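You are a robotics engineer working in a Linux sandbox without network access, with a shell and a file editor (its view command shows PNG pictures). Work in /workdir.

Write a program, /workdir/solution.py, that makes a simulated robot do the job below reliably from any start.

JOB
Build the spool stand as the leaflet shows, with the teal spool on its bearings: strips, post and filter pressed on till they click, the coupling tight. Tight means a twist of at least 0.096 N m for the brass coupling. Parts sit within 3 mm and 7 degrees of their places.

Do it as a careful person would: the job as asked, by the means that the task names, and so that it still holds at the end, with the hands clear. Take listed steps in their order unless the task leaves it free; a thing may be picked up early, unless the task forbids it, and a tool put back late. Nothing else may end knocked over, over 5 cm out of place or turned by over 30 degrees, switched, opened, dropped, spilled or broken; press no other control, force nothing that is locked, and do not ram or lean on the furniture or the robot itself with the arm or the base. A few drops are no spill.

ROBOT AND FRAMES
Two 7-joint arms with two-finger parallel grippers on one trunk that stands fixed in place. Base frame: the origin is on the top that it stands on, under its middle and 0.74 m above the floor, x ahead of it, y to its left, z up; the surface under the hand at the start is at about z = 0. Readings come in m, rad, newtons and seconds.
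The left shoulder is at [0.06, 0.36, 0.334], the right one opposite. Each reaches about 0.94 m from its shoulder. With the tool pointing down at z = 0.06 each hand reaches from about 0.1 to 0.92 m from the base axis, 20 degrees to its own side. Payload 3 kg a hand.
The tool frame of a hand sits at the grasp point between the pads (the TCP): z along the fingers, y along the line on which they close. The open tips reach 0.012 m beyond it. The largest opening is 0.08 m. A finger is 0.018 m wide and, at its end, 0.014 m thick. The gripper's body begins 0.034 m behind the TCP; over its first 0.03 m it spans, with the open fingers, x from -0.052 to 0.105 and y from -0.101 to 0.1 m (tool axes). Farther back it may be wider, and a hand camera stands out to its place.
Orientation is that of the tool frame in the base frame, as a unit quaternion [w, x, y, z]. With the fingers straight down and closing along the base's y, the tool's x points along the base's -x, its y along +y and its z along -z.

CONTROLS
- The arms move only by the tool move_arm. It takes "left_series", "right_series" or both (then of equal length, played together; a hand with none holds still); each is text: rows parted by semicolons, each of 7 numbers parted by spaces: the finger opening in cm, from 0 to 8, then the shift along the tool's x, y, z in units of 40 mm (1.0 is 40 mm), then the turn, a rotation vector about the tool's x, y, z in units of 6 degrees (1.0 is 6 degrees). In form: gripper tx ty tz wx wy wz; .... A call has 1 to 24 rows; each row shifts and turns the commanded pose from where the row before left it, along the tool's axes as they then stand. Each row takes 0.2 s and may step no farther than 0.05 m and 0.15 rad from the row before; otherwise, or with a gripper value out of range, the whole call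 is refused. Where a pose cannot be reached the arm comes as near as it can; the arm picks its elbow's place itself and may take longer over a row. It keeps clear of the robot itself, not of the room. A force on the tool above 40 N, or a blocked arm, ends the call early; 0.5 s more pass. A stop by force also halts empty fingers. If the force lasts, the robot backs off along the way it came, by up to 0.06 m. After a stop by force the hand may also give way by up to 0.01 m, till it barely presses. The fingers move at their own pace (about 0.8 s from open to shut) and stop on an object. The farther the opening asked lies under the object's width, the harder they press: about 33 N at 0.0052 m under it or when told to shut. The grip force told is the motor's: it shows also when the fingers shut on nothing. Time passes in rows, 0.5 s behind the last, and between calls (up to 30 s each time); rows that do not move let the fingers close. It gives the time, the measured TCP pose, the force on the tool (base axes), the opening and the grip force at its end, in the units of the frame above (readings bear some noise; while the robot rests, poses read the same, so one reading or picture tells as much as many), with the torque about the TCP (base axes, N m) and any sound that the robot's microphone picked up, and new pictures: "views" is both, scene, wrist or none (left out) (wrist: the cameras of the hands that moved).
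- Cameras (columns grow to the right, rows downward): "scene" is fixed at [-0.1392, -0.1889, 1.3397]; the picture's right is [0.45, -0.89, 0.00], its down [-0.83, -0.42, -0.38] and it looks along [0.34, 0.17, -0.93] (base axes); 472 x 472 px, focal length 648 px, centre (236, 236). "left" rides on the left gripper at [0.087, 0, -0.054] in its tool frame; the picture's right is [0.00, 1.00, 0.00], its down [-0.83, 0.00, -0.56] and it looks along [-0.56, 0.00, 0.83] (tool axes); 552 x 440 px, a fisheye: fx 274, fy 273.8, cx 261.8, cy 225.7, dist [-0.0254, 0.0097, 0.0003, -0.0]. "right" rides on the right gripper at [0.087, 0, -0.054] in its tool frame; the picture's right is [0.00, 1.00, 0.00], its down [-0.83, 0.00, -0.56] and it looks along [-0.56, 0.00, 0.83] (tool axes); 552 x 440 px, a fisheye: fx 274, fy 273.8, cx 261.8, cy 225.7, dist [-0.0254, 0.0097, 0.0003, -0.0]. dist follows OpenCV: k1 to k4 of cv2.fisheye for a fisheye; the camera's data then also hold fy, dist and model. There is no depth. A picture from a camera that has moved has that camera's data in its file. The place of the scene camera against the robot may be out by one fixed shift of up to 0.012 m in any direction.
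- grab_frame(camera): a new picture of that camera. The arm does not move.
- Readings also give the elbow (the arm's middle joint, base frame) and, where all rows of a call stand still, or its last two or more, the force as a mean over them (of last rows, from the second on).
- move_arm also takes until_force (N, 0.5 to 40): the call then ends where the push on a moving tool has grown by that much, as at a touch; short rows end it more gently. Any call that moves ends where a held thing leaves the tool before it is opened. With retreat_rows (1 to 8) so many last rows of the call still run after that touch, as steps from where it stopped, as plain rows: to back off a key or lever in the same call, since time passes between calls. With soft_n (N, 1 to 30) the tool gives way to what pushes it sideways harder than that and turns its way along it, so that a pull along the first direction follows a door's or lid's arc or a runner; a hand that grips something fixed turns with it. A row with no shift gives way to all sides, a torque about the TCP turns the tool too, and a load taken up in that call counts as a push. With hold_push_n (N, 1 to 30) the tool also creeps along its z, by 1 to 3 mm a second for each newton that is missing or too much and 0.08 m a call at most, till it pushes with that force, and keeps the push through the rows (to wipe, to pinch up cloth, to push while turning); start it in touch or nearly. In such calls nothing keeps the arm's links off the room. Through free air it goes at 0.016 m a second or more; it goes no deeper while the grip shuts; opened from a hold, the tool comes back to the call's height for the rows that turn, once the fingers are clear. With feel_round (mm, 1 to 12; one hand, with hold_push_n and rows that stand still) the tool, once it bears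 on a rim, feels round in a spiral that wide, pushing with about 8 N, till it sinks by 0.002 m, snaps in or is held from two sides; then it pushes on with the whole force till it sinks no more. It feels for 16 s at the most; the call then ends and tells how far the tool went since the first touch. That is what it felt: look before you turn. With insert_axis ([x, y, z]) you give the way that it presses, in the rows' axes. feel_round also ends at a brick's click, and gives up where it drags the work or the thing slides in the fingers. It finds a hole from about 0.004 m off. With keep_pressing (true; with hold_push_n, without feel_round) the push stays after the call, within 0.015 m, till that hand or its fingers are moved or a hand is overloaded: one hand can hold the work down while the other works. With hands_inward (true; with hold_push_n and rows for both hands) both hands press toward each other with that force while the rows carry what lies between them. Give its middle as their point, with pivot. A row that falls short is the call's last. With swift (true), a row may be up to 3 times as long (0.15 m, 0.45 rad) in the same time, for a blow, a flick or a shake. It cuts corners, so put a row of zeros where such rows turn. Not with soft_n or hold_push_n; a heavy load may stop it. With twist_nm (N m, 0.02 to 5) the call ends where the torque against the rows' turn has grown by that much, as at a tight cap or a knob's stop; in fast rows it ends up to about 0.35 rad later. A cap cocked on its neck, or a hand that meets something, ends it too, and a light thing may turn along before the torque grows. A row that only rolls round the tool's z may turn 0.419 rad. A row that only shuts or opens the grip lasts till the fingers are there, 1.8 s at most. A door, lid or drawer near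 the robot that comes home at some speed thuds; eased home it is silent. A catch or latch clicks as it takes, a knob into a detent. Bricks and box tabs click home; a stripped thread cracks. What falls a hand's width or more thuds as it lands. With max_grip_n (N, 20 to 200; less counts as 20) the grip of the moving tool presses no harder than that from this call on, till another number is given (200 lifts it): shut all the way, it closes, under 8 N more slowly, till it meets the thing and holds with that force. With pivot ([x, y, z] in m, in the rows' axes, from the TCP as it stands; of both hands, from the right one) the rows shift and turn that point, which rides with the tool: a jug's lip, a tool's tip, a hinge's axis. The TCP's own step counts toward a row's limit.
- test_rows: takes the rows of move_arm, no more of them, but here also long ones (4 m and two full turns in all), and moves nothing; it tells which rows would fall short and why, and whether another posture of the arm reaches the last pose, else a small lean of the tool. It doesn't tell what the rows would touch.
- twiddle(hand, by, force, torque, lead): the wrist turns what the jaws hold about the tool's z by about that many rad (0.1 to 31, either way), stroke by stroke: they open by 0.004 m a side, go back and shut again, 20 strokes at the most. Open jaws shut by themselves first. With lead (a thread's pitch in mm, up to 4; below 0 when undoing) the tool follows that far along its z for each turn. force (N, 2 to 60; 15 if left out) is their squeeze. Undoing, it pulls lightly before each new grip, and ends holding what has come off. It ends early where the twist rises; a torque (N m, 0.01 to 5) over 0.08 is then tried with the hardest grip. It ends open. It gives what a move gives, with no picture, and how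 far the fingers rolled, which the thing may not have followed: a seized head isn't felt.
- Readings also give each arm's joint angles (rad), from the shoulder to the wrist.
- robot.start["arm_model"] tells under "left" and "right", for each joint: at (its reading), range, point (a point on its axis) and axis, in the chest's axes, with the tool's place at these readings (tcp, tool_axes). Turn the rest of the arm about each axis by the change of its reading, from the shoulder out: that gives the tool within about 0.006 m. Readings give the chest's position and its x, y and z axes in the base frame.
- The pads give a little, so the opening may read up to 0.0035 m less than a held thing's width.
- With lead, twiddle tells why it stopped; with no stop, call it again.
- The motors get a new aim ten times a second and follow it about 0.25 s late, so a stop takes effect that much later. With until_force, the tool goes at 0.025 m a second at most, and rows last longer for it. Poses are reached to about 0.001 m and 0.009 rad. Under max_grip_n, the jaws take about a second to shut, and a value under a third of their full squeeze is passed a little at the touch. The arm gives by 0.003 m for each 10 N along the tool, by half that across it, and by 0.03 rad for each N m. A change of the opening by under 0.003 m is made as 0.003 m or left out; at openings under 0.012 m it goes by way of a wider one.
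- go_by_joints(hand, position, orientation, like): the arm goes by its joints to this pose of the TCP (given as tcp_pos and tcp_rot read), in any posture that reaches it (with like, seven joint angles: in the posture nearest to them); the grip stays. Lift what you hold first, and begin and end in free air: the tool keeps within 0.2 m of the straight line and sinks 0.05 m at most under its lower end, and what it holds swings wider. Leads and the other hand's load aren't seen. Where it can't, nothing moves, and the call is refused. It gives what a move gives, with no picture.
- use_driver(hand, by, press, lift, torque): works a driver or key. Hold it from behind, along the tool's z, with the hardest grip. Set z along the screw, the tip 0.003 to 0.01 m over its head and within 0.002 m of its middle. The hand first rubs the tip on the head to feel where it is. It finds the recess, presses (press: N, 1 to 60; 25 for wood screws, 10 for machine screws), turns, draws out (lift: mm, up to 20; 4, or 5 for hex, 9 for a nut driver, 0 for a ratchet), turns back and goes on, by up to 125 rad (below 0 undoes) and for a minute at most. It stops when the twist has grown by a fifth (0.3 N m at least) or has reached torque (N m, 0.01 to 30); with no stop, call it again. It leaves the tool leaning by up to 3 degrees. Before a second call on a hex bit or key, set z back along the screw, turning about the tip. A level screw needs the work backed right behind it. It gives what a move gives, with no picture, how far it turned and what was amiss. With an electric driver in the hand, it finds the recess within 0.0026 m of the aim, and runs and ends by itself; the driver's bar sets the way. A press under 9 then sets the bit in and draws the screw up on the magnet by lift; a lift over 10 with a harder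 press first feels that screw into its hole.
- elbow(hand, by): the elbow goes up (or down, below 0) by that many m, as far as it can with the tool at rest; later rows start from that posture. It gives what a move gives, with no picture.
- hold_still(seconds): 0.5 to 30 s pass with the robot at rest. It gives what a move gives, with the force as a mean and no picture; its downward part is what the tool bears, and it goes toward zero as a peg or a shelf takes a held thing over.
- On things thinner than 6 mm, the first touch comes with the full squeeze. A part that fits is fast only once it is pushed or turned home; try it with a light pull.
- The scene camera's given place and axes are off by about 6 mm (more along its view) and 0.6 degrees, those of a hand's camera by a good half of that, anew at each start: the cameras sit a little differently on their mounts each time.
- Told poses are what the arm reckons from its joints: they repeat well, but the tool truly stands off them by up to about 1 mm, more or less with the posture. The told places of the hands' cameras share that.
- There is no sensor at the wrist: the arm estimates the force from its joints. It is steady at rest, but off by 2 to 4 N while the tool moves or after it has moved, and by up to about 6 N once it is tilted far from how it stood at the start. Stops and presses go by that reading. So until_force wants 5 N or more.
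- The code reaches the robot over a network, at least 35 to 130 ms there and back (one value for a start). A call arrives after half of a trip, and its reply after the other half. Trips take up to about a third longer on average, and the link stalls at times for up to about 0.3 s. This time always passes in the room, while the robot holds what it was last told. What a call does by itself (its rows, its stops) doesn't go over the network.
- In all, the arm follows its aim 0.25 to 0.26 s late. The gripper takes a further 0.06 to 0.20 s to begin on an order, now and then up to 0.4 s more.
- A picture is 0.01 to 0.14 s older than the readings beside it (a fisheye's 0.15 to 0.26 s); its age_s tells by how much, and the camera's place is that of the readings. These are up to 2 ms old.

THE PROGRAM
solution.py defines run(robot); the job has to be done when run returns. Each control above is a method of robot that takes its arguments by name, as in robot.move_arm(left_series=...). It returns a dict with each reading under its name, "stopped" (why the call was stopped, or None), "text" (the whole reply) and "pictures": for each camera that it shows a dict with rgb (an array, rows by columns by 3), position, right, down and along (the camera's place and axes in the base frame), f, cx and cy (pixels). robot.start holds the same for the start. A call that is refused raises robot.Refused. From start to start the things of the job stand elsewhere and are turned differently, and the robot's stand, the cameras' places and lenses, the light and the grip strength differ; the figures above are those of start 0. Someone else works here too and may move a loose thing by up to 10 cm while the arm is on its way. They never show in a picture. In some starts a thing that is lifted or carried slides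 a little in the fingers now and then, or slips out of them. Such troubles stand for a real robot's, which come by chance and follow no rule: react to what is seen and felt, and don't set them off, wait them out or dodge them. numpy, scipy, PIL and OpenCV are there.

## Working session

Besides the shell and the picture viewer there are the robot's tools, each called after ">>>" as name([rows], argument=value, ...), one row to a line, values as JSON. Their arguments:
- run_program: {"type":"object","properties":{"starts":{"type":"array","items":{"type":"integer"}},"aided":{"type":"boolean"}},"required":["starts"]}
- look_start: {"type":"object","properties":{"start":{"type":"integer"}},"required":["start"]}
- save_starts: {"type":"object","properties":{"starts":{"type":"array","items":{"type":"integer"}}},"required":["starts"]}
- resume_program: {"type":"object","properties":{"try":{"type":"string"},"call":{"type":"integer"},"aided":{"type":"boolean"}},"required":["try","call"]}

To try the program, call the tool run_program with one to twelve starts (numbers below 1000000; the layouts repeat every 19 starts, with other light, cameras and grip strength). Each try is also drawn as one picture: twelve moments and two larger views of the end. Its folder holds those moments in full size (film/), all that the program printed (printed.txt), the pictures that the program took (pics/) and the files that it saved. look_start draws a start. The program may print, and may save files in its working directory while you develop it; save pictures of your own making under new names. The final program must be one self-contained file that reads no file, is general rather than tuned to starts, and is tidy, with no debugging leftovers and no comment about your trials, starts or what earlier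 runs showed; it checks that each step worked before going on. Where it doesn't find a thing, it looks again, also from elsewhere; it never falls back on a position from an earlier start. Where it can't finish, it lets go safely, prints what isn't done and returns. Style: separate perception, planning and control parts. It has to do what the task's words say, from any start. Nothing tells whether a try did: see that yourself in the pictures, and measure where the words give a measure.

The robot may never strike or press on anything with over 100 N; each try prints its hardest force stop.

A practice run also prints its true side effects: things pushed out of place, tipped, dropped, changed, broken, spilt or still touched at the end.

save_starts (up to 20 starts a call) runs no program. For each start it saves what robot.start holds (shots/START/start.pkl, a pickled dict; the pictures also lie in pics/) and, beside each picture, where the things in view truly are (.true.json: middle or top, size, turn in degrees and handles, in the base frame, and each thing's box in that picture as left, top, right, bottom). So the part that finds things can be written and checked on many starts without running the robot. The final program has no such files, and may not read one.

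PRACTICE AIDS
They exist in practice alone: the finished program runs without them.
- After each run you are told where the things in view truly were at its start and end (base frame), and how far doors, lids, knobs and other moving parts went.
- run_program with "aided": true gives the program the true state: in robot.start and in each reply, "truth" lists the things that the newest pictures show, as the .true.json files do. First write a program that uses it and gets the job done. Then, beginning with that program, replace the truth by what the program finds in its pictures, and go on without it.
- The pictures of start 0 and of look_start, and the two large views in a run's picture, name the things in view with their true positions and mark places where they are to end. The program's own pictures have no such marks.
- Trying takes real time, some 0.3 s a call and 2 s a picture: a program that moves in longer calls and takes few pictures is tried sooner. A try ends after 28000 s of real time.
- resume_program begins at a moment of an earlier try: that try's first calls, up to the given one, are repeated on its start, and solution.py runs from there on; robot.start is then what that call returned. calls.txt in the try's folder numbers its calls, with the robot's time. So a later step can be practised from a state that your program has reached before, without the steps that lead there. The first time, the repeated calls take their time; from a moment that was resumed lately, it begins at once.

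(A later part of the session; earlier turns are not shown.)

```bash
cd /workdir && ls runs/077_start35/fits | tail -8; python3 -c "
import cv2,numpy as np,glob
fs=sorted(glob.glob('runs/077_start35/fits/*.png'))[-4:]
print(fs)
ims=[cv2.resize(cv2.imread(f),(560,560)) for f in fs]
cv2.imwrite('tmp/a.png',np.vstack([np.hstack(ims[:2]),np.hstack(ims[2:])]))"; cat dev/src/25_find.py dev/src/30_cell.py
```

```text
1140_right.pkl
1140_right.png
1144_left.png
1144_right.pkl
1144_right.png
1156_left.png
1156_right.pkl
1156_right.png
['runs/077_start35/fits/1144_left.png', 'runs/077_start35/fits/1144_right.png', 'runs/077_start35/fits/1156_left.png', 'runs/077_start35/fits/1156_right.png']
# ======================================================================================
# Perception: finding things
# ======================================================================================

LYING = (6, 6, 0.5, 0.1, 0.1, 8)                # the spread of a thing on the table
RESTING = (0.7, 0.7, 0.4, 0.05, 0.05, 0.4)      # of one that has just been seen from nearly the same place
NUDGED = (15, 15, 0.5, 0.1, 0.1, 10)            # of one that has been pushed
LEANING = (8, 8, 6, 9, 9, 9)                    # and of one that leans on another


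def patches(view, colour, known):
    """The pixels of each patch of that colour, without those of the known bodies that have it."""
    taken = np.zeros(view.size[::-1], np.uint8)
    for body in known:
        points = apply(body.pose(view.tools), body.shape.points)
        if colour in [COLOURS[index] for index in body.shape.piece_colours if index >= 0] and view.shows(points).any():
            cv2.fillConvexPoly(taken, cv2.convexHull(view.project(points).round().astype(np.int32)), 1)
    for mask in view.masks(colour):
        mask = mask & ~cv2.dilate(taken, np.ones((5, 5)))
        _, labels, stats, _ = cv2.connectedComponentsWithStats(cv2.morphologyEx(mask, cv2.MORPH_CLOSE, np.ones((3, 3))))
        for label in np.nonzero(stats[1:, cv2.CC_STAT_AREA] >= 20)[0] + 1:
            x, y, width, depth, area = stats[label]
            yield np.argwhere(labels[y:y + depth, x:x + width] == label)[::1 + area // 600, ::-1] + (x, y)


def blobs(view, kind, rest, known):
    """Patches of the kind's colour and size: for each, its points on the level of the part's upper half."""
    corners = apply(rest, kind.shape.corners)
    size = np.ptp(corners, axis=0)
    height = corners[:, 2].min() + 0.7 * size[2]
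    for pixels in patches(view, kind.colour, known):
        points = view.on_level(pixels, height)
        if np.linalg.norm(points.mean(0)[:2] - view.camera[:2, 3]) < 1.3 * (view.camera[2, 3] - height):
            _, sides, _ = cv2.minAreaRect(points[:, :2].astype(np.float32))
            slack = 0.6 * size[2] + 6 * MM
            if all(0.55 * wanted < seen < 1.15 * wanted + slack for seen, wanted in zip(sorted(sides), sorted(size[:2]))):
                yield points


def covered(view, body, points):
    """The share of the points that lie, as the camera sees them, on the body."""
    local = inverse(body.pose(view.tools))
    return np.isfinite(body.shape.hits(apply(local, view.camera[:3, 3]), apply(local, points)).min(1)).mean()


def poses_on_blob(view, kind, rest, points):
    """First guesses of how a part lies whose patch has these points."""
    shape, (centre, sides, angle) = kind.shape, cv2.minAreaRect(points[:, :2].astype(np.float32))
    size = np.ptp(apply(rest, shape.corners), axis=0)[:2]
    yaw = angle * DEG + (np.argmax(sides) - np.argmax(size)) * np.pi / 2
    long = size.max() > max(1.8 * size.min(), 0.03) and kind.name != "spool"
    for spin in spins(2 if long else 1 if np.ptp(size) < 0.1 * MM else 8):
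        pose = shift(*centre) @ turn(z=yaw) @ spin @ rest
        index, _ = shape.edges_seen_from(apply(inverse(pose), view.camera[:3, 3]))
        outline = apply(pose, shape.points[index[shape.colours[index] == COLOURS.index(kind.colour)]])
        if len(outline):
            middle, _, _ = cv2.minAreaRect(view.on_level(view.project(outline), points[0, 2])[:, :2].astype(np.float32))
            yield shift(*np.subtract(centre, middle)) @ pose


def candidates(kind, views, rest, known):
    """Bodies that lie so and match a patch in one view, each with that view and the patch's points."""
    seen = [(view, points) for view in map(View.steadied, views) for points in blobs(view, kind, rest, known)]
    tried = []
    for view, points in sorted(seen, key=lambda one: np.linalg.norm(one[1].mean(0) - one[0].camera[:3, 3])):
        if sum(np.linalg.norm(points.mean(0) - middle) < 0.6 * kind.shape.radius for middle in tried) >= 2:
            continue
        tried.append(points.mean(0))
        span = kind.shape.radius / np.linalg.norm(points.mean(0) - view.camera[:3, 3]) * view.focal[0]
        trials = []
        for pose in poses_on_blob(view, kind, rest, points):
            body = Body(kind.shape, pose, (10, 10, 0.5, 0.1, 0.1, 20))
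            edges = fit([view], [body], known, np.clip(span * np.array([0.3, 0.2, 0.1, 0.03]), 2, 16))
            trials.append((agreement(edges, body) + covered(view, body, points), body))
        trials = [body for score, body in sorted(trials, key=lambda trial: -trial[0]) if score > 1.15]
        other_way_round = [body for body in trials if apart(body.pose(), trials[0].pose())[1] > 2.6]
        yield from ((body, view, points) for body in trials[:1] + other_way_round[:1])


def find(kind, views, known=(), rests=None, leaning=False):
    """What may be parts of this kind, as (score, body), the likeliest first. Leaning parts need only lie near one of the rests."""
    found, coarse = [], (28, 20, 14, 10, 7) if kind.name == "spool" else (14, 10, 7) * leaning
    for rest in rests or kind.rests[:1]:
        for body, view, points in candidates(kind, views, rest, known):
            cameras = [other.steadied(0.7, 0.1) if rests else other.steadied(3, 0.4) for other in views]
            edges = fit(cameras, [body.doubt(*LEANING) if leaning else body], known, coarse + (4, 2.5, 2))
            found.append((agreement(edges, body) + covered(view, body, points) / 2 - 0.5 - 0.1 * leaning, body))
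    return sorted(found, key=lambda one: -one[0])


def turn_round(views, body, others):
    """Turns a lying body over, or end for end, if the views bear that out much better; tells whether they do."""
    views, middle, others = [view.steadied() for view in views], body.shape.middle, [one for one in others if one is not body]
    twin = Body(body.shape, body.pose() @ shift(*middle) @ UPSIDE_DOWN @ shift(*-middle), NUDGED)
    marks = [np.concatenate([e.agreeing() for e in fit(views, [one], others, reaches)] + [np.zeros(1)])
             for one, reaches in ((body, (2,)), (twin, (36, 24, 16, 10, 6, 3, 2)))]
    before, after = ((2 * agreeing - 1).sum() / max(map(len, marks)) for agreeing in marks)
    if after > before + 0.2:
        body.place = twin.place
    return body.place is twin.place


def label_side(views, spool):
    """Whether the spool's label is on the face towards which its axis points (1) or on the other (-1)."""
    best, side = 0, 1
    for view, face in itertools.product(views, (1, -1)):
        points = apply(spool.pose(), layers(ring(36), 28 * face, ring(44), 28 * face, ring(52), 28 * face) * MM)
        facing = face * unit(view.camera[:3, 3] - spool.middle()) @ spool.pose()[:3, 2] * view.shows(points).mean() ** 4
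        if facing > best:
            bright = view.sample(view.brightness, view.project(points)[None]) > 0.6
            best, side = facing, face if bright.mean() > 0.06 else -face
    return side


def find_table_edges(views):
    """The y of the table's left edge and the x of its far edge, from the orange band; None where it is not seen."""
    points = []
    for view in views:
        mask = view.masks("orange")[0].astype(np.uint8)
        thin = mask & ~cv2.dilate(cv2.morphologyEx(mask, cv2.MORPH_OPEN, np.ones((9, 9))), np.ones((5, 5)))
        points.append(view.on_level(np.argwhere(thin)[:, ::-1], 0)[:, :2])
    points = np.vstack(points)
    edges = []
    for axis, least in ((1, 0.42), (0, 0.6)):
        kept = points[(points[:, axis] > least) & (np.abs(points) < 1.3).all(1)]
        places = np.arange(least, 1.3, 0.004)
        lengths = [len(np.unique((kept[np.abs(kept[:, axis] - place) < 0.008, 1 - axis] / 0.01).round())) for place in places]
        near = kept[np.abs(kept[:, axis] - places[np.argmax(lengths)]) < 0.012, axis]
        edges.append(np.median(near) if max(lengths) >= 12 else None)
    return edges


def find_leaflet(views, far_edge, beside):
    """The leaning leaflet that stands before the far edge, within 0.25 m of that y; as (score, body)."""
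    attitude = turn(z=-np.pi / 2) @ turn(x=LEAFLET_SLOPE)
    places = np.array([(x, y, 0) for x in far_edge - np.arange(0.17, 0.28, 0.006) for y in beside + np.arange(-0.25, 0.25, 0.008)])
    low = LEAFLET.points[:, 1] < 0.15
    points = apply(attitude, LEAFLET.points[low]) + places[:, None]
    outward = 0.008 * LEAFLET.others[low] @ attitude[:3, :3].T
    scores = np.zeros(len(places))
    for view in views:
        inner, outer = (view.sample(view.key("white") + 2 * view.key("brass"), view.project(points + s * outward)) for s in (-1, 1))
        scores += (np.clip(inner - outer, -0.2, 0.4) * view.shows(points.reshape(-1, 3)).reshape(inner.shape)).sum(1)
    body = Body(LEAFLET, shift(*places[np.argmax(scores)]) @ attitude, (10, 10, 0.5, 0.1, 0.1, 4))
    return agreement(fit([view.steadied(2, 0.3) for view in views], [body], (), (10, 6, 4, 2)), body), body


# ======================================================================================
# What is known of the room and the things in it
# ======================================================================================

TABLE = Boxes.spans((-400, 1200, -1500, 1500, -100, 0))
CAMERA_POLE = Boxes.spans((-60, 48, -48, 48, 0, 70), (-150, 55, -45, 45, 70, 130), (-250, 20, -120, 45, 130, 1300))
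AIR = np.array([(0.03, -1, 0), (1, 1, 0.58)])           # two corners of the space in which the hands move

# What stays behind when a part is taken, in the part's axes: the spool's chock, and a piece of the bearings' holder.
STANDS = {"spool": Boxes.spans((-54, 54, -84, -61, -38, 38)), "bearing": Boxes.spans((-22, 22, -22, 22, -14.5, -4))}

# How far seated parts may be off their places, and the point about which a frame leans in its slot.
PLAY = {"frame": (0.2, 0.25, 0.2, 0.25, 1.5, 0.3), "bearing": (0.1, 0.1, 1.5, 1, 1, 0), "post": (0.2, 0.3),
        "coupling": (0.2, 0.2, 0.6, 0.3, 0.3, 8)}
FRAME_FOOT = np.array([0, -30, PLATE / 2]) * MM


class Part(Body):
    """A body of the kit; while a hand holds it, with its grasp, and with the pick and the pose that it was taken from."""

    def __init__(self, kind, pose, leans=False):
        self.kind, self.name, self.grasp, self.origin = kind, kind.name, None, None
        self.spread = LEANING if leans else LYING       # of its place while it lies about
        super().__init__(kind.shape, pose, self.spread)

    def hand_to(self, carrier, pose, *spread):
        self.carrier, self.place = carrier, Guess(pose, spread)

    def boxes(self):
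        return self.shape.boxes.moved(self.pose())


class Cell:
    """The fixed obstacles and the parts."""

    def __init__(self, hands):
        """Till the survey has told more, only the air between and above the hands counts as free."""
        self.left_edge = max(hands["left"][1, 3] + 0.125, 0.49)
        self.far_edge = max(hand[0, 3] for hand in hands.values()) + 0.07
        self.fixtures = Boxes.spans((100, 1200, -1500, 1500, 0, 190))
        self.stands = {}        # the chock and the holder, by the parts that were found on them
        self.open_air = AIR     # the space low over the open table, in which parts are carried
        self.parts = []
        self.fitted = {}        # the part of each step that is on its seat
        self.done = set()       # the steps whose part is also fast, as far as it has to be
        self.hints = []         # places near which lost parts may be
        self.workplace = None   # the pose of the base that was last found good for the work

    @property
    def base(self):
        return self.of_kind("base")[0]

    def with_parts(self, parts):
        """A cell like this one with only those parts in it."""
        twin = copy.copy(self)
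        twin.parts, twin.fitted = parts, {step: part for step, part in self.fitted.items() if part in parts}
        return twin

    def movables(self):
        """The parts that may be moved out of the way."""
        return [part for part in self.lying() if part not in self.stands]

    def enter(self, kind, pose, leans=False):
        part = Part(kind, pose, leans)
        self.parts.append(part)
        if kind.name == "spool" or kind.name == "bearing" and abs(pose[2, 3] - kind.rests[0][2, 3]) < 1.6 * MM and not leans:
            self.stands[part] = STANDS[kind.name].moved(pose)
        return part

    def seat(self, part, seat, spin=UPRIGHT):
        pivot = FRAME_FOOT * (part.name == "frame")
        part.carrier, part.place = seat.carrier, Guess(seat.pose @ spin, PLAY.get(part.name, (0, 0)), pivot)
        self.fitted[seat.step] = part

    def lose(self, part, near):
        """Forgets a part that is not where it was thought to be, and all that sat on it."""
        for other in [other for other in self.parts if other.carrier is part]:
            self.lose(other, near)
        self.parts.remove(part)
        if not part.origin:
            self.stands.pop(part, None)
        self.fitted = {step: other for step, other in self.fitted.items() if other is not part}
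        self.done &= set(self.fitted)
        self.hints.append(np.array([near[0], near[1], 0]))

    def next_step(self):
        return next((step for step in STEPS if step not in self.done), None)

    def missing(self):
        return [kind for kind in KINDS.values() if len(self.of_kind(kind.name)) < kind.count]

    def of_kind(self, name):
        return [part for part in self.parts if part.name == name]

    def held_by(self, side):
        return next((part for part in self.parts if part.carrier == side), None)

    def carried(self):
        return self.held_by("left") or self.held_by("right")

    def lying(self, *names):
        """The parts on the table: all but the base, or those with these names."""
        return [part for part in self.parts if part.carrier is None and (part.name in names if names else part.name != "base")]

    def standing(self):
        return [part for part in self.parts if part.carrier not in SIDES]

    def landmarks(self):
        """The parts that are fast on the base and tell its place well."""
        return [part for step, part in self.fitted.items() if step in self.done and part.name in ("frame", "bearing", "post")]

    def rails(self):
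        """The frames in the base with what sits on them."""
        return [part for part in self.fitted.values() if part.name in ("frame", "bearing", "strip")]

    def room(self):
        walls = Boxes.spans((-400, 1200, self.left_edge / MM + 5, 2000, 0, 1500), (self.far_edge / MM + 5, 2000, -1500, 1500, 0, 1500))
        return sum(self.stands.values(), CAMERA_POLE + walls + self.fixtures)

    def obstacles(self, without=(), table=TABLE):
        return sum((part.boxes() for part in self.standing() if part not in without), table + self.room())

    def may_lie(self, body):
        """Whether a body could lie where it is: on the table or the base, and clear of the fixtures and the other parts."""
        middle, bottom = body.middle(), apply(body.pose(), body.shape.corners)[:, 2].min()
        others = [part for part in self.standing() if part.name != "base" or middle[2] < BASE_TOP * MM]
        boxes = sum((part.boxes() for part in others), self.fixtures.grown(-6 * MM) + CAMERA_POLE)
        afloat = bottom > 12.5 * MM and self.base.boxes().distances(middle[None] * (1, 1, 0)).min() > 0
        within = -0.1 < middle[0] < self.far_edge and middle[1] < self.left_edge and bottom > -4 * MM
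        double = any(np.linalg.norm(middle - other.middle()) < 0.02 for other in self.standing() if other.shape is body.shape)
        return within and not afloat and not double and boxes.distances(middle[None]).min() > 3 * MM

    def may_have_gone(self, part):
        """Whether a part is loose, or sits on the stand without being fast or held by another."""
        steps = {one: step for step, one in self.fitted.items()}
        if part not in steps or steps[part] not in self.done:
            return part.name != "base"
        follower = {"frame": ("bearing", *steps[part][1:], 1), "bearing": ("strip", *steps[part][1:2])}.get(part.name)
        return bool(follower) and follower not in self.fitted


def furnish(cell, views, far_views):
    """Enters the walls, the leaflet, the base and the spool into the cell."""
    left_edge, far_edge = find_table_edges(views + far_views)
    bases, spools = (find(KINDS[name], views) for name in ("base", "spool"))
    if None in (left_edge, far_edge) or not bases or bases[0][0] < 0.6 or not spools or spools[0][0] < 0.5:
        raise Trouble("the table's edges, the base or the spool are not in sight")
    base, spool = bases[0][1], spools[0][1]
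    score, leaflet = find_leaflet(views, far_edge, base.middle()[1])
    if score < 0.4:
        raise Trouble("the leaflet is not in sight")
    # To the right of the spool lie the things of another job, with a leaflet of their own.
    corner = apply(leaflet.pose(), (0.21, 0, 0))
    other_leaflet = Boxes.spans((0, 900, 0, 297, -200, 2)).moved(shift(*corner) @ turn(z=-np.pi / 2) @ turn(x=LEAFLET_SLOPE))
    other_things = Boxes.spans((250, 600, -1200, spool.middle()[1] / MM - 75, 0, 45))
    cell.left_edge, cell.far_edge = left_edge, far_edge
    cell.fixtures = LEAFLET.boxes.moved(leaflet.pose()) + other_leaflet + other_things
    cell.open_air = np.array([(0.16, spool.middle()[1] + 0.06, 0), (leaflet.pose()[0, 3] - 0.02, left_edge - 0.08, 0.3)])
    cell.enter(KINDS["base"], base.pose())
    cell.enter(KINDS["spool"], label_first(views, spool))


def label_first(views, spool):
    """The spool's pose with its axis towards its label."""
    return spool.pose() @ turn(y=np.pi * (label_side(views, spool) < 0))


def find_loose(cell, kind, views):
    """Enters the missing parts of this kind that the views show lying in their usual way."""
    for score, body in find(kind, views, cell.standing()):
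        if score > 0.3 and kind in cell.missing() and cell.may_lie(body):
            cell.enter(kind, body.pose())


def find_strays(cell, kind, views, place):
    """Enters missing parts that lie near the place, in whatever way; those farther off are noted for a closer look."""
    rests = kind.rests + [shift(z=BASE_TOP * MM) @ kind.resting(attitude) for attitude in kind.attitudes]
    found = [(score, body) for score, body in find(kind, views, cell.standing(), rests) if cell.may_lie(body)]
    if not found or found[0][0] < 0.88:
        found += find(kind, views, cell.standing(), [kind.resting(turn(x=k * np.pi / 6)) for k in range(12)], leaning=True)
    for score, body in sorted(found, key=lambda one: -one[0]):
        if score > 0.2 and kind in cell.missing() and cell.may_lie(body):
            if np.linalg.norm((body.middle() - place)[:2]) > 0.08:
                return cell.hints.append(body.middle() * (1, 1, 0))
            pose = label_first(views, body) if kind.name == "spool" else body.pose()
            cell.enter(kind, pose, leans=body.place.spread[3] > DEG or score < 0.45)


def seek_on_seat(cell, views, part):
    """Seeks a part on its seat and on the way there; gives the agreement (None if it is hidden) and how it stands off the seat."""
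    seated, found = part.place, []
    for height in np.array([0, 4, 8, 12]) * MM:
        part.place = Guess(shift(z=height) @ seated.prior, (2, 3))
        edges = fit(views, [part], cell.parts)
        part.place.prior = seated.prior
        found += [(agreement(edges, part) - 10 * height, part.place.offset())] * in_sight(edges, part)
        if not found or found[-1][0] > 0.7:
            break
    part.place = seated
    return max(found, key=lambda one: one[0], default=(None, np.zeros(6)))


def find_on_seat(cell, seat, views):
    """Enters a part that is missing, or was taken to lie just there, if the views show it on its seat; tells whether they do."""
    kind = KINDS[seat.name]
    mistaken = [part for part in cell.lying(kind.name) if np.linalg.norm(part.middle() - apply(seat.at(), kind.shape.middle)) < 0.012]
    if not mistaken and kind not in cell.missing():
        return False
    trial = cell.with_parts([part for part in cell.parts if part not in mistaken] + [Part(kind, UPRIGHT)])
    trial.seat(trial.parts[-1], seat)
    if (seek_on_seat(trial, views, trial.parts[-1])[0] or 0) > 0.6:
        cell.parts, cell.fitted = trial.parts, trial.fitted
    return seat.step in cell.fitted


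def follow_base(cell, views):
    """Corrects the base's place; tells whether the views bear it out."""
    base, group, known = cell.base, [cell.base, *cell.landmarks()], cell.base.pose()

    def match(pose):
        base.hand_to(None, pose, *LYING)
        return agreement(track(views, group, cell.parts, {base: NUDGED}), base, 100), base.pose()

    matches = [match(known)]
    if matches[0][0] < 0.65:
        matches += [match(body.pose()) for _, body in find(KINDS["base"], views)[:2]]
    score, pose = max(matches, key=lambda one: one[0])
    base.hand_to(None, pose if score > 0.5 else known, *LYING)
    return score > 0.55


def has_gone(cell, part, views):
    if part.carrier:
        score, _ = seek_on_seat(cell, views, part)
        return score is not None and score < 0.2
    edges = fit(views, [part.doubt(*part.spread)], cell.parts, (5, 3, 2))
    return in_sight(edges, part, 24) and agreement(edges, part) < 0.45


def revise(cell, views, place):
    """Brings the cell up to date by views of a place: where the base is, which parts are gone, and which turn up."""
    def near(part, distance):
        return part in cell.parts and np.linalg.norm((part.middle() - place)[:2]) < distance

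    views = [view.steadied(0.7, 0.1) for view in views]
    stand_seen = near(cell.base, 0.1) and follow_base(cell, views)
    for part in cell.standing():
        if near(part, 0.13) and (stand_seen or not part.carrier) and cell.may_have_gone(part) and has_gone(cell, part, views):
            cell.lose(part, part.middle())
    for step in STEPS if stand_seen else ():
        if step not in cell.fitted and not find_on_seat(cell, seat_of(cell, step), views):
            break
    for kind in cell.missing():
        find_strays(cell, kind, views, place)
```

View /workdir/tmp/a.png

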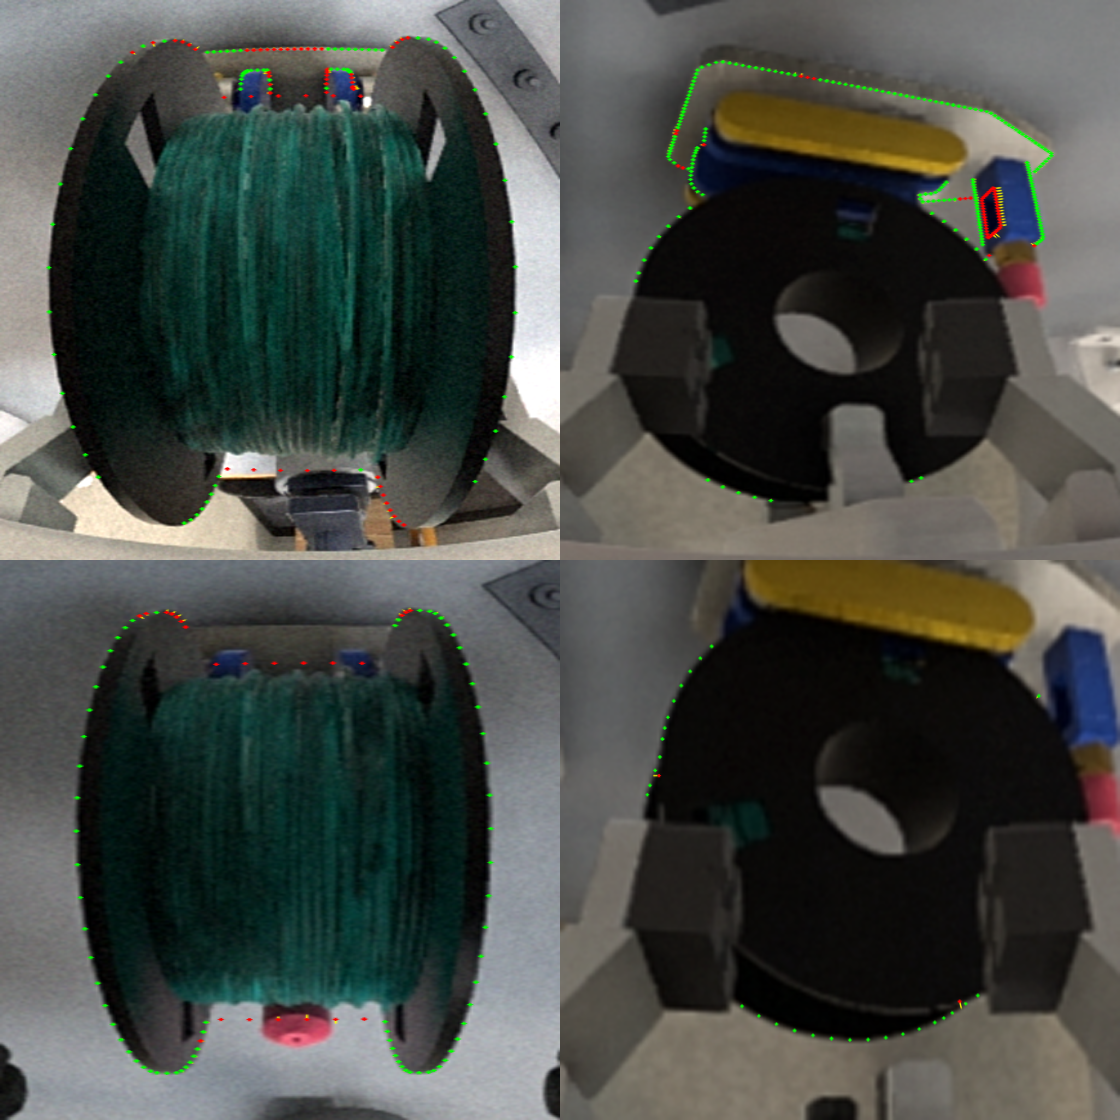

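```bash
cd /workdir && cat dev/src/45_grasps.py dev/src/60_arm.py
```

```text
# ======================================================================================
# Planning: grasps and seats
# ======================================================================================

X, Y, Z = np.eye(3)


class Grasp:
    """Where the tool is in a part's own frame, how wide the part is there, and how far the fingers open for it."""

    def __init__(self, tip, approach, camera, width, tilt=0.0, spare=8.0):
        """tip: the deepest point of the finger tips, in mm. A tilt above zero, in degrees, raises the camera."""
        raised = 9 * MM * abs(np.sin(tilt * DEG))
        square = from_axes(np.cross(approach, camera), approach, np.multiply(tip, MM))
        self.pose = square @ shift(z=-raised) @ turn(y=tilt * DEG) @ shift(z=-TIP)
        self.width, self.opening, self.tilt, self.camera = width * MM, min(width + spare, 80) * MM, tilt, camera
        self.settled = self                             # the grasp that it becomes as the fingers shut
        self.risk = max(abs(tilt) - 24, 0) / 20         # a cost for how little of the pads it uses

    def hand(self, opening):
        return (PALM + WRIST + finger_boxes(opening)).moved(self.pose)


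def either_way(tip, approach, camera, width, skew=0, tilts=(0, 20, -20, -28, 40), spare=8):
    """The grasp with the camera on either side, at several tilts, and turned about the approach by up to skew degrees."""
    grasps = []
    for s, tilt in itertools.product((1, -1), tilts):
        square = Grasp(tip, approach, s * camera, width, tilt, spare)
        grasps.append(square)
        for angle in [sign * angle * DEG for sign in (1, -1) for angle in range(12, skew + 1, 12)]:
            across = (width + 20 * abs(np.sin(angle))) / np.cos(angle)
            grasps.append(Grasp(tip, approach, apply(turn(*approach * angle), s * camera), width, tilt, across - width + spare))
            grasps[-1].settled, grasps[-1].risk = square, square.risk + 3 * abs(angle) * (1 + 3 * square.risk)
    return grasps


def spins(count):
    return [turn(z=2 * np.pi * k / count) for k in range(count)]


class Handling:
    """The grasps of a kind of part, and the turns that leave it the same.

    A hold is one with which it can be fitted, and a pick one from which the other hand can take it with a hold.
    A spare grasp only serves to lift it to another place, and a slide to move it there on the table.
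    """

    def __init__(self, symmetries, holds, picks=(), spares=(), slides=()):
        self.symmetries, self.holds = symmetries, holds
        self.picks, self.spares, self.slides = list(picks), list(spares), list(slides)


def room_between(pick, hold, tool=None, slack=0.0):
    """The room between the bodies of two hands on one part; none if their fingers meet. tool: where the pick truly is."""
    giver = pick.hand(pick.opening).moved(np.eye(4) if tool is None else tool @ inverse(pick.pose))
    gaps = giver.gaps(hold.hand(hold.opening))
    room = min(gaps[:-4].min(), gaps[:, :-4].min())
    return room if gaps.min() + slack > 1.5 * MM and room + slack > 6 * MM else 0


STROKE = np.pi / 3      # by how much the coupling is turned at a time
STRIP_PITCH = 6.5       # by how many degrees a strip is held up at one end while its other end goes on

HANDLING = {
    "base": Handling([UPRIGHT], [], slides=either_way((0, 91.2, 6.5), -Z, X, 9.6, tilts=(0, 12, -12), spare=6)
                     + [grasp for y in (15, 48, -75) for grasp in either_way((0, y, BASE_TOP), -Z, Y, 0, tilts=(0, -20), spare=56)]),
    "frame": Handling([UPRIGHT], [Grasp((0, 1, 4), -Y, s * X, 8, tilt, 7) for s in (1, -1) for tilt in (0, 15, -15)],
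                      [Grasp((0, -9.5, 9.5), -Z, -Y, 28, tilt) for tilt in (-10, -20, -30)]
                      + either_way((0, -38, 5.3), -ON_PINS[2, :3], ON_PINS[1, :3], 60, tilts=(0, -15, -28, 20))
                      + either_way((0, -21, 4), Y, X, 8, tilts=(0, 20)),
                      either_way((0, -9.5, 9.5), -Z, Y, 28, 12, (0, 20, -20)) + either_way((0, -10.75, 1.2), -Z, X, 48.5, 12)),
    "bearing": Handling([spin @ face for face in (UPRIGHT, UPSIDE_DOWN) for spin in spins(12)],
                        [Grasp((0, -10, -4.8), -Y, -Z, 22, tilt, 6) for tilt in (-20, -30)],
                        [Grasp((0, 0, -2.7), -Z, s * X, 22, tilt, 6) for s in (1, -1) for tilt in (0, -12, -24)],
                        either_way((0, 0, -2.7), -Z, X, 22, tilts=(20, 35))),
    "strip": Handling(spins(2), [Grasp((end * 42, 6.5, 4.5), -Y, s * end * X, 9, -s * (lean + STRIP_PITCH), 7)
                                 for end in (1, -1) for s in (1, -1) for lean in (0, 12, 24)],
                      [Grasp((s * x, 0, 4.5 - 3.3 * up), -up * Z, s * X, 28, tilt)
                       for s in (1, -1) for x in (0, 30) for tilt in (0, -15, -28) for up in (1, -1)],
                      [grasp for x in (0, 30) for up in (1, -1)
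                       for grasp in either_way((x, 0, 4.5 - 3.3 * up), -up * Z, X, 28, tilts=(0, 20, 35))],
                      [Grasp((0, 0, 4.5 + 4.5 * up), -up * Z, Y, 0, tilt, 50) for tilt in (0, -15, 15) for up in (1, -1)]),
    "post": Handling(spins(2), [Grasp((0, 0, 52), -Z, s * X, 20, tilt) for s in (1, -1) for tilt in (0, 15)],
                     [Grasp(24 * Z - 7 * up, -up, -Z, width, tilt) for tilt in (0, -15, -28) for up, width in ((Y, 26), (X, 20))],
                     [grasp for z in (20, 48) for up, width in ((Y, 26), (X, 20)) for grasp in either_way(z * Z - 7 * up, -up, Z, width, 36)]),
    "coupling": Handling(spins(6), [Grasp((0, 0, 6.5), -Z, X, 18)],
                         [Grasp((0, -7, -4), -Y, -Z, 20.8, tilt) for tilt in (-10, -20)] + [Grasp((0, 0, 4.5), Z, X, 18, 20)],
                         either_way((0, -7, 7), -Y, Z, 20.8, 24) + either_way((0, -7, 11.5), -Y, X, 23, 12)),
    "filter": Handling(spins(12), [Grasp((0, 0, 12), -Z, X, 22)],
                       [Grasp((0, -8, 0), -Y, -Z, 22, tilt) for tilt in (-10, -20)] + [Grasp((0, 0, 10), Z, X, 22, 30)],
                       either_way((0, -8, 11), -Y, Z, 22, 24) + either_way((0, -8, 14), -Y, X, 28, 12)),
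    "spool": Handling([UPRIGHT], [Grasp((0, 46, 0), -Y, s * X, 56, tilt, 16) for s in (1, -1) for tilt in (0, 20)]),
}


def strip_end(hold):
    """The end of the strip at which a hold is."""
    return np.sign(hold.pose[0, 3])


def pinches(end):
    """Grasps, in a frame's axes, that take frame and strip together over the pin at that end."""
    grasps = []
    for s, lean in itertools.product((1, -1), (20, 30, 42, 52)):
        grasps.append(Grasp((0, 0, 0), -Y, s * end * X, 27, -s * lean, 14))
        grasps[-1].pose = shift(end * 43 * MM, 2 * MM, 15 * MM) @ pose_of(grasps[-1].pose[:3, :3]) @ shift(z=-3 * MM)
    return grasps


def over_strip(hold, height, out):
    """The tool, in a frame's axes, over the end of the strip that was held; height of its tips and place across in mm."""
    end = strip_end(hold)
    tilt = np.sign(hold.tilt) * max(abs(hold.tilt), 12)
    return Grasp((end * 38, height, out), -Y, hold.camera, 27, tilt).pose


class Seat:
    """Where a part belongs on its carrier, and the way there: offsets in the carrier's axes, in mm, the farthest first."""

    def __init__(self, step, carrier, pose, *way):
        self.step, self.name, self.carrier, self.pose, self.way = step, step[0], carrier, pose, np.array(way) * MM

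    def at(self, offset=(0, 0, 0)):
        """The part's pose in the base frame when it stands off its place by that much."""
        return self.carrier.pose() @ shift(*offset) @ self.pose


# The leaflet's steps: the kind of part, and where there are several, the side of the base and the end of the frame.
STEPS = ([("frame", side) for side in (1, -1)] + [("bearing", side, end) for side in (1, -1) for end in (1, -1)]
         + [("strip", side) for side in (1, -1)] + [("post",), ("coupling",), ("filter",), ("spool",)])


def seat_of(cell, step):
    """The seat of a step whose carrier is in place."""
    name, side, end = (*step, 0, 0)[:3]
    if name == "frame":
        attitude = turn(z=np.pi * (side < 0)) @ from_axes(Z, X, ((SLOT_X - PLATE / 2) * MM, 0, PIN_HEIGHT * MM))
        return Seat(step, cell.base, shift(y=SLOT_Y * MM) @ attitude, (0, 0, 70), (0, 0, 0))
    if name == "bearing":
        pose = shift(end * PIN_X * MM, 0, 13 * MM) @ turn(y=np.pi)
        return Seat(step, cell.fitted["frame", side], pose, (0, 50, 19), (0, 0, 19), (0, 0, 0))
    if name == "strip":
        return Seat(step, cell.fitted["frame", side], shift(z=RIB_TOP * MM), (0, 55, 14), (0, 0, 12), (0, 0, 6))
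    if name == "post":
        return Seat(step, cell.base, shift(0, SOCKET_Y * MM, 3.5 * MM), (0, 0, 65), (0, 0, 0))
    if name == "coupling":
        return Seat(step, cell.fitted["post",], shift(z=POST_TOP * MM), (0, 0, 50), (0, 0, 0))
    if name == "filter":
        return Seat(step, cell.fitted["coupling",], shift(z=16 * MM), (0, 0, 45), (0, 0, 0))
    return Seat(step, cell.base, shift(0, SLOT_Y * MM, 117 * MM) @ from_axes(Z, X), (0, 0, 55), (0, 0, 0))


def pitched(hold):
    """The turn of a strip about its far hole that lifts the end which is held."""
    end = strip_end(hold)
    return shift(-end * PIN_X * MM) @ turn(z=end * STRIP_PITCH * DEG) @ shift(end * PIN_X * MM)


# ======================================================================================
# Control: moving one arm
# ======================================================================================

class Link:
    """The line to the robot; keeps its latest readings and counts the clicks that it has heard."""

    def __init__(self, robot):
        self.robot = robot
        self.readings = dict(robot.start)
        self.clicks = 0

    def call(self, name, **arguments):
        try:
            reply = getattr(self.robot, name)(**arguments)
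        except self.robot.Refused as refusal:
            raise Trouble(f"{name} was refused: {refusal}") from None
        self.readings.update(reply)
        self.clicks += bool(re.search(r"heard:.*(snap|click)", reply.get("text", "")))
        return reply


class Arm:
    """One arm: its readings, its grip and its straight and joint moves."""

    def __init__(self, link, side):
        self.link, self.side = link, side
        self.kinematics = Kinematics(side, link.readings)
        self.aim = self.pose            # the commanded pose, as far as it can be told
        self.grip = self.opening        # the opening last commanded
        self.way_out = []               # the poses by which the hand gets out of close quarters

    def reading(self, name):
        return np.array(self.link.readings[f"{self.side}_{name}"])

    @property
    def pose(self):
        return pose_of(Rotation.from_quat(np.roll(self.reading("tcp_rot"), -1)).as_matrix(), self.reading("tcp_pos"))

    @property
    def joints(self):
        return self.reading("joint angles")

    @property
    def opening(self):
        return float(self.reading("gripper_width"))

    def check_grip(self):
        if self.grip == 0 and self.opening < 3 * MM:
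            raise Trouble(f"the {self.side} hand is shut and empty")

    def play(self, poses, grips=None, **options):
        """Sends the poses as rows; gives the last reply."""
        rows, before = [], self.aim
        for pose, grip in zip(poses, grips or [self.grip] * len(poses)):
            step = inverse(before) @ pose
            numbers = [np.clip(grip * 100, 0, 8), *step[:3, 3] / 0.04, *rotvec(step) / (6 * DEG)]
            rows.append(" ".join(f"{n:.5f}" for n in numbers))
            before, self.grip = pose, grip
        for first in range(0, len(rows), 24):
            reply = self.link.call("move_arm", **{f"{self.side}_series": "; ".join(rows[first:first + 24])}, **options)
            if reply["stopped"]:
                break
        distance, angle = apart(self.pose, before)
        gave_way = reply["stopped"] or distance > 12 * MM or angle > 4 * DEG
        self.aim = blend(before, self.pose, 1 if gave_way else 0.4)
        self.check_grip()
        return reply

    def line(self, *goals, step=0.025, **options):
        """Moves straight through the goals, by this step for each row."""
        poses = [p for a, b in zip((self.aim, *goals), goals) for p in between(a, b, step, min(0.12, step * 12))]
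        return self.play(poses, **options)

    def reach(self, *goals, **options):
        """A straight move that has to arrive."""
        reply = self.line(*goals, **options)
        distance, angle = apart(self.pose, goals[-1])
        if reply["stopped"] or distance > 5 * MM or angle > 3 * DEG:
            raise Trouble(f"the {self.side} arm ended {distance / MM:.0f} mm short: {reply['stopped']}")

    def creep(self, goal, run):
        """Comes to the goal along the run (a shift in the base frame) in short moves, each of which sharpens the aim."""
        for share in np.linspace(1, 0, 5):
            self.reach(shift(*-share * np.asarray(run)) @ goal, step=0.006)

    def advance(self, vector, step=0.002, **options):
        """Shifts the hand by a vector in the base frame."""
        return self.line(shift(*vector) @ self.aim, step=step, **options)

    def set_grip(self, opening, force=200):
        """Opens or shuts the fingers and waits for them."""
        return self.play([self.aim] * 2, [opening] * 2, max_grip_n=force)

    def leave(self):
        """Gets out of close quarters, slowly at first."""
        way, self.way_out = self.way_out, []
        if way:
            self.line(between(self.aim, way[0], 0.02, 1)[0], step=0.005)
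            self.line(*way)

    def twiddle(self, angle, torque, pitch):
        """Turns what is between the fingers along its thread and opens them; tells whether it met the torque."""
        reply = self.link.call("twiddle", hand=self.side, by=angle, force=20, torque=torque, lead=pitch / MM)
        self.aim, self.grip = self.pose, self.opening
        return bool(reply["stopped"])

    def swing(self, path):
        """Goes by the joints through these postures, in short legs; a leg that is refused is done in rows."""
        before = self.joints
        for posture in path:
            legs = int(np.ceil(np.abs((posture - before) / [0.7, 0.6, 0.9, 0.7, 1.2, 1.0, 1.8]).max()))
            for start, joints in itertools.pairwise(np.linspace(before, posture, legs + 1)):
                goal = self.kinematics.tool(joints)
                quaternion = np.roll(Rotation.from_matrix(goal[:3, :3]).as_quat(), 1)
                try:
                    reply = self.link.call("go_by_joints", hand=self.side, position=goal[:3, 3].tolist(),
                                           orientation=quaternion.tolist(), like=joints.tolist())
                except Trouble:
                    self.reach(*self.kinematics.frames(np.linspace(start, joints, 7)[1:])[:, 7])
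                    continue
                self.aim = self.pose if reply["stopped"] else goal
                self.check_grip()
                if reply["stopped"]:
                    raise Trouble(f"the {self.side} arm was stopped on its way: {reply['stopped']}")
            before = posture
```

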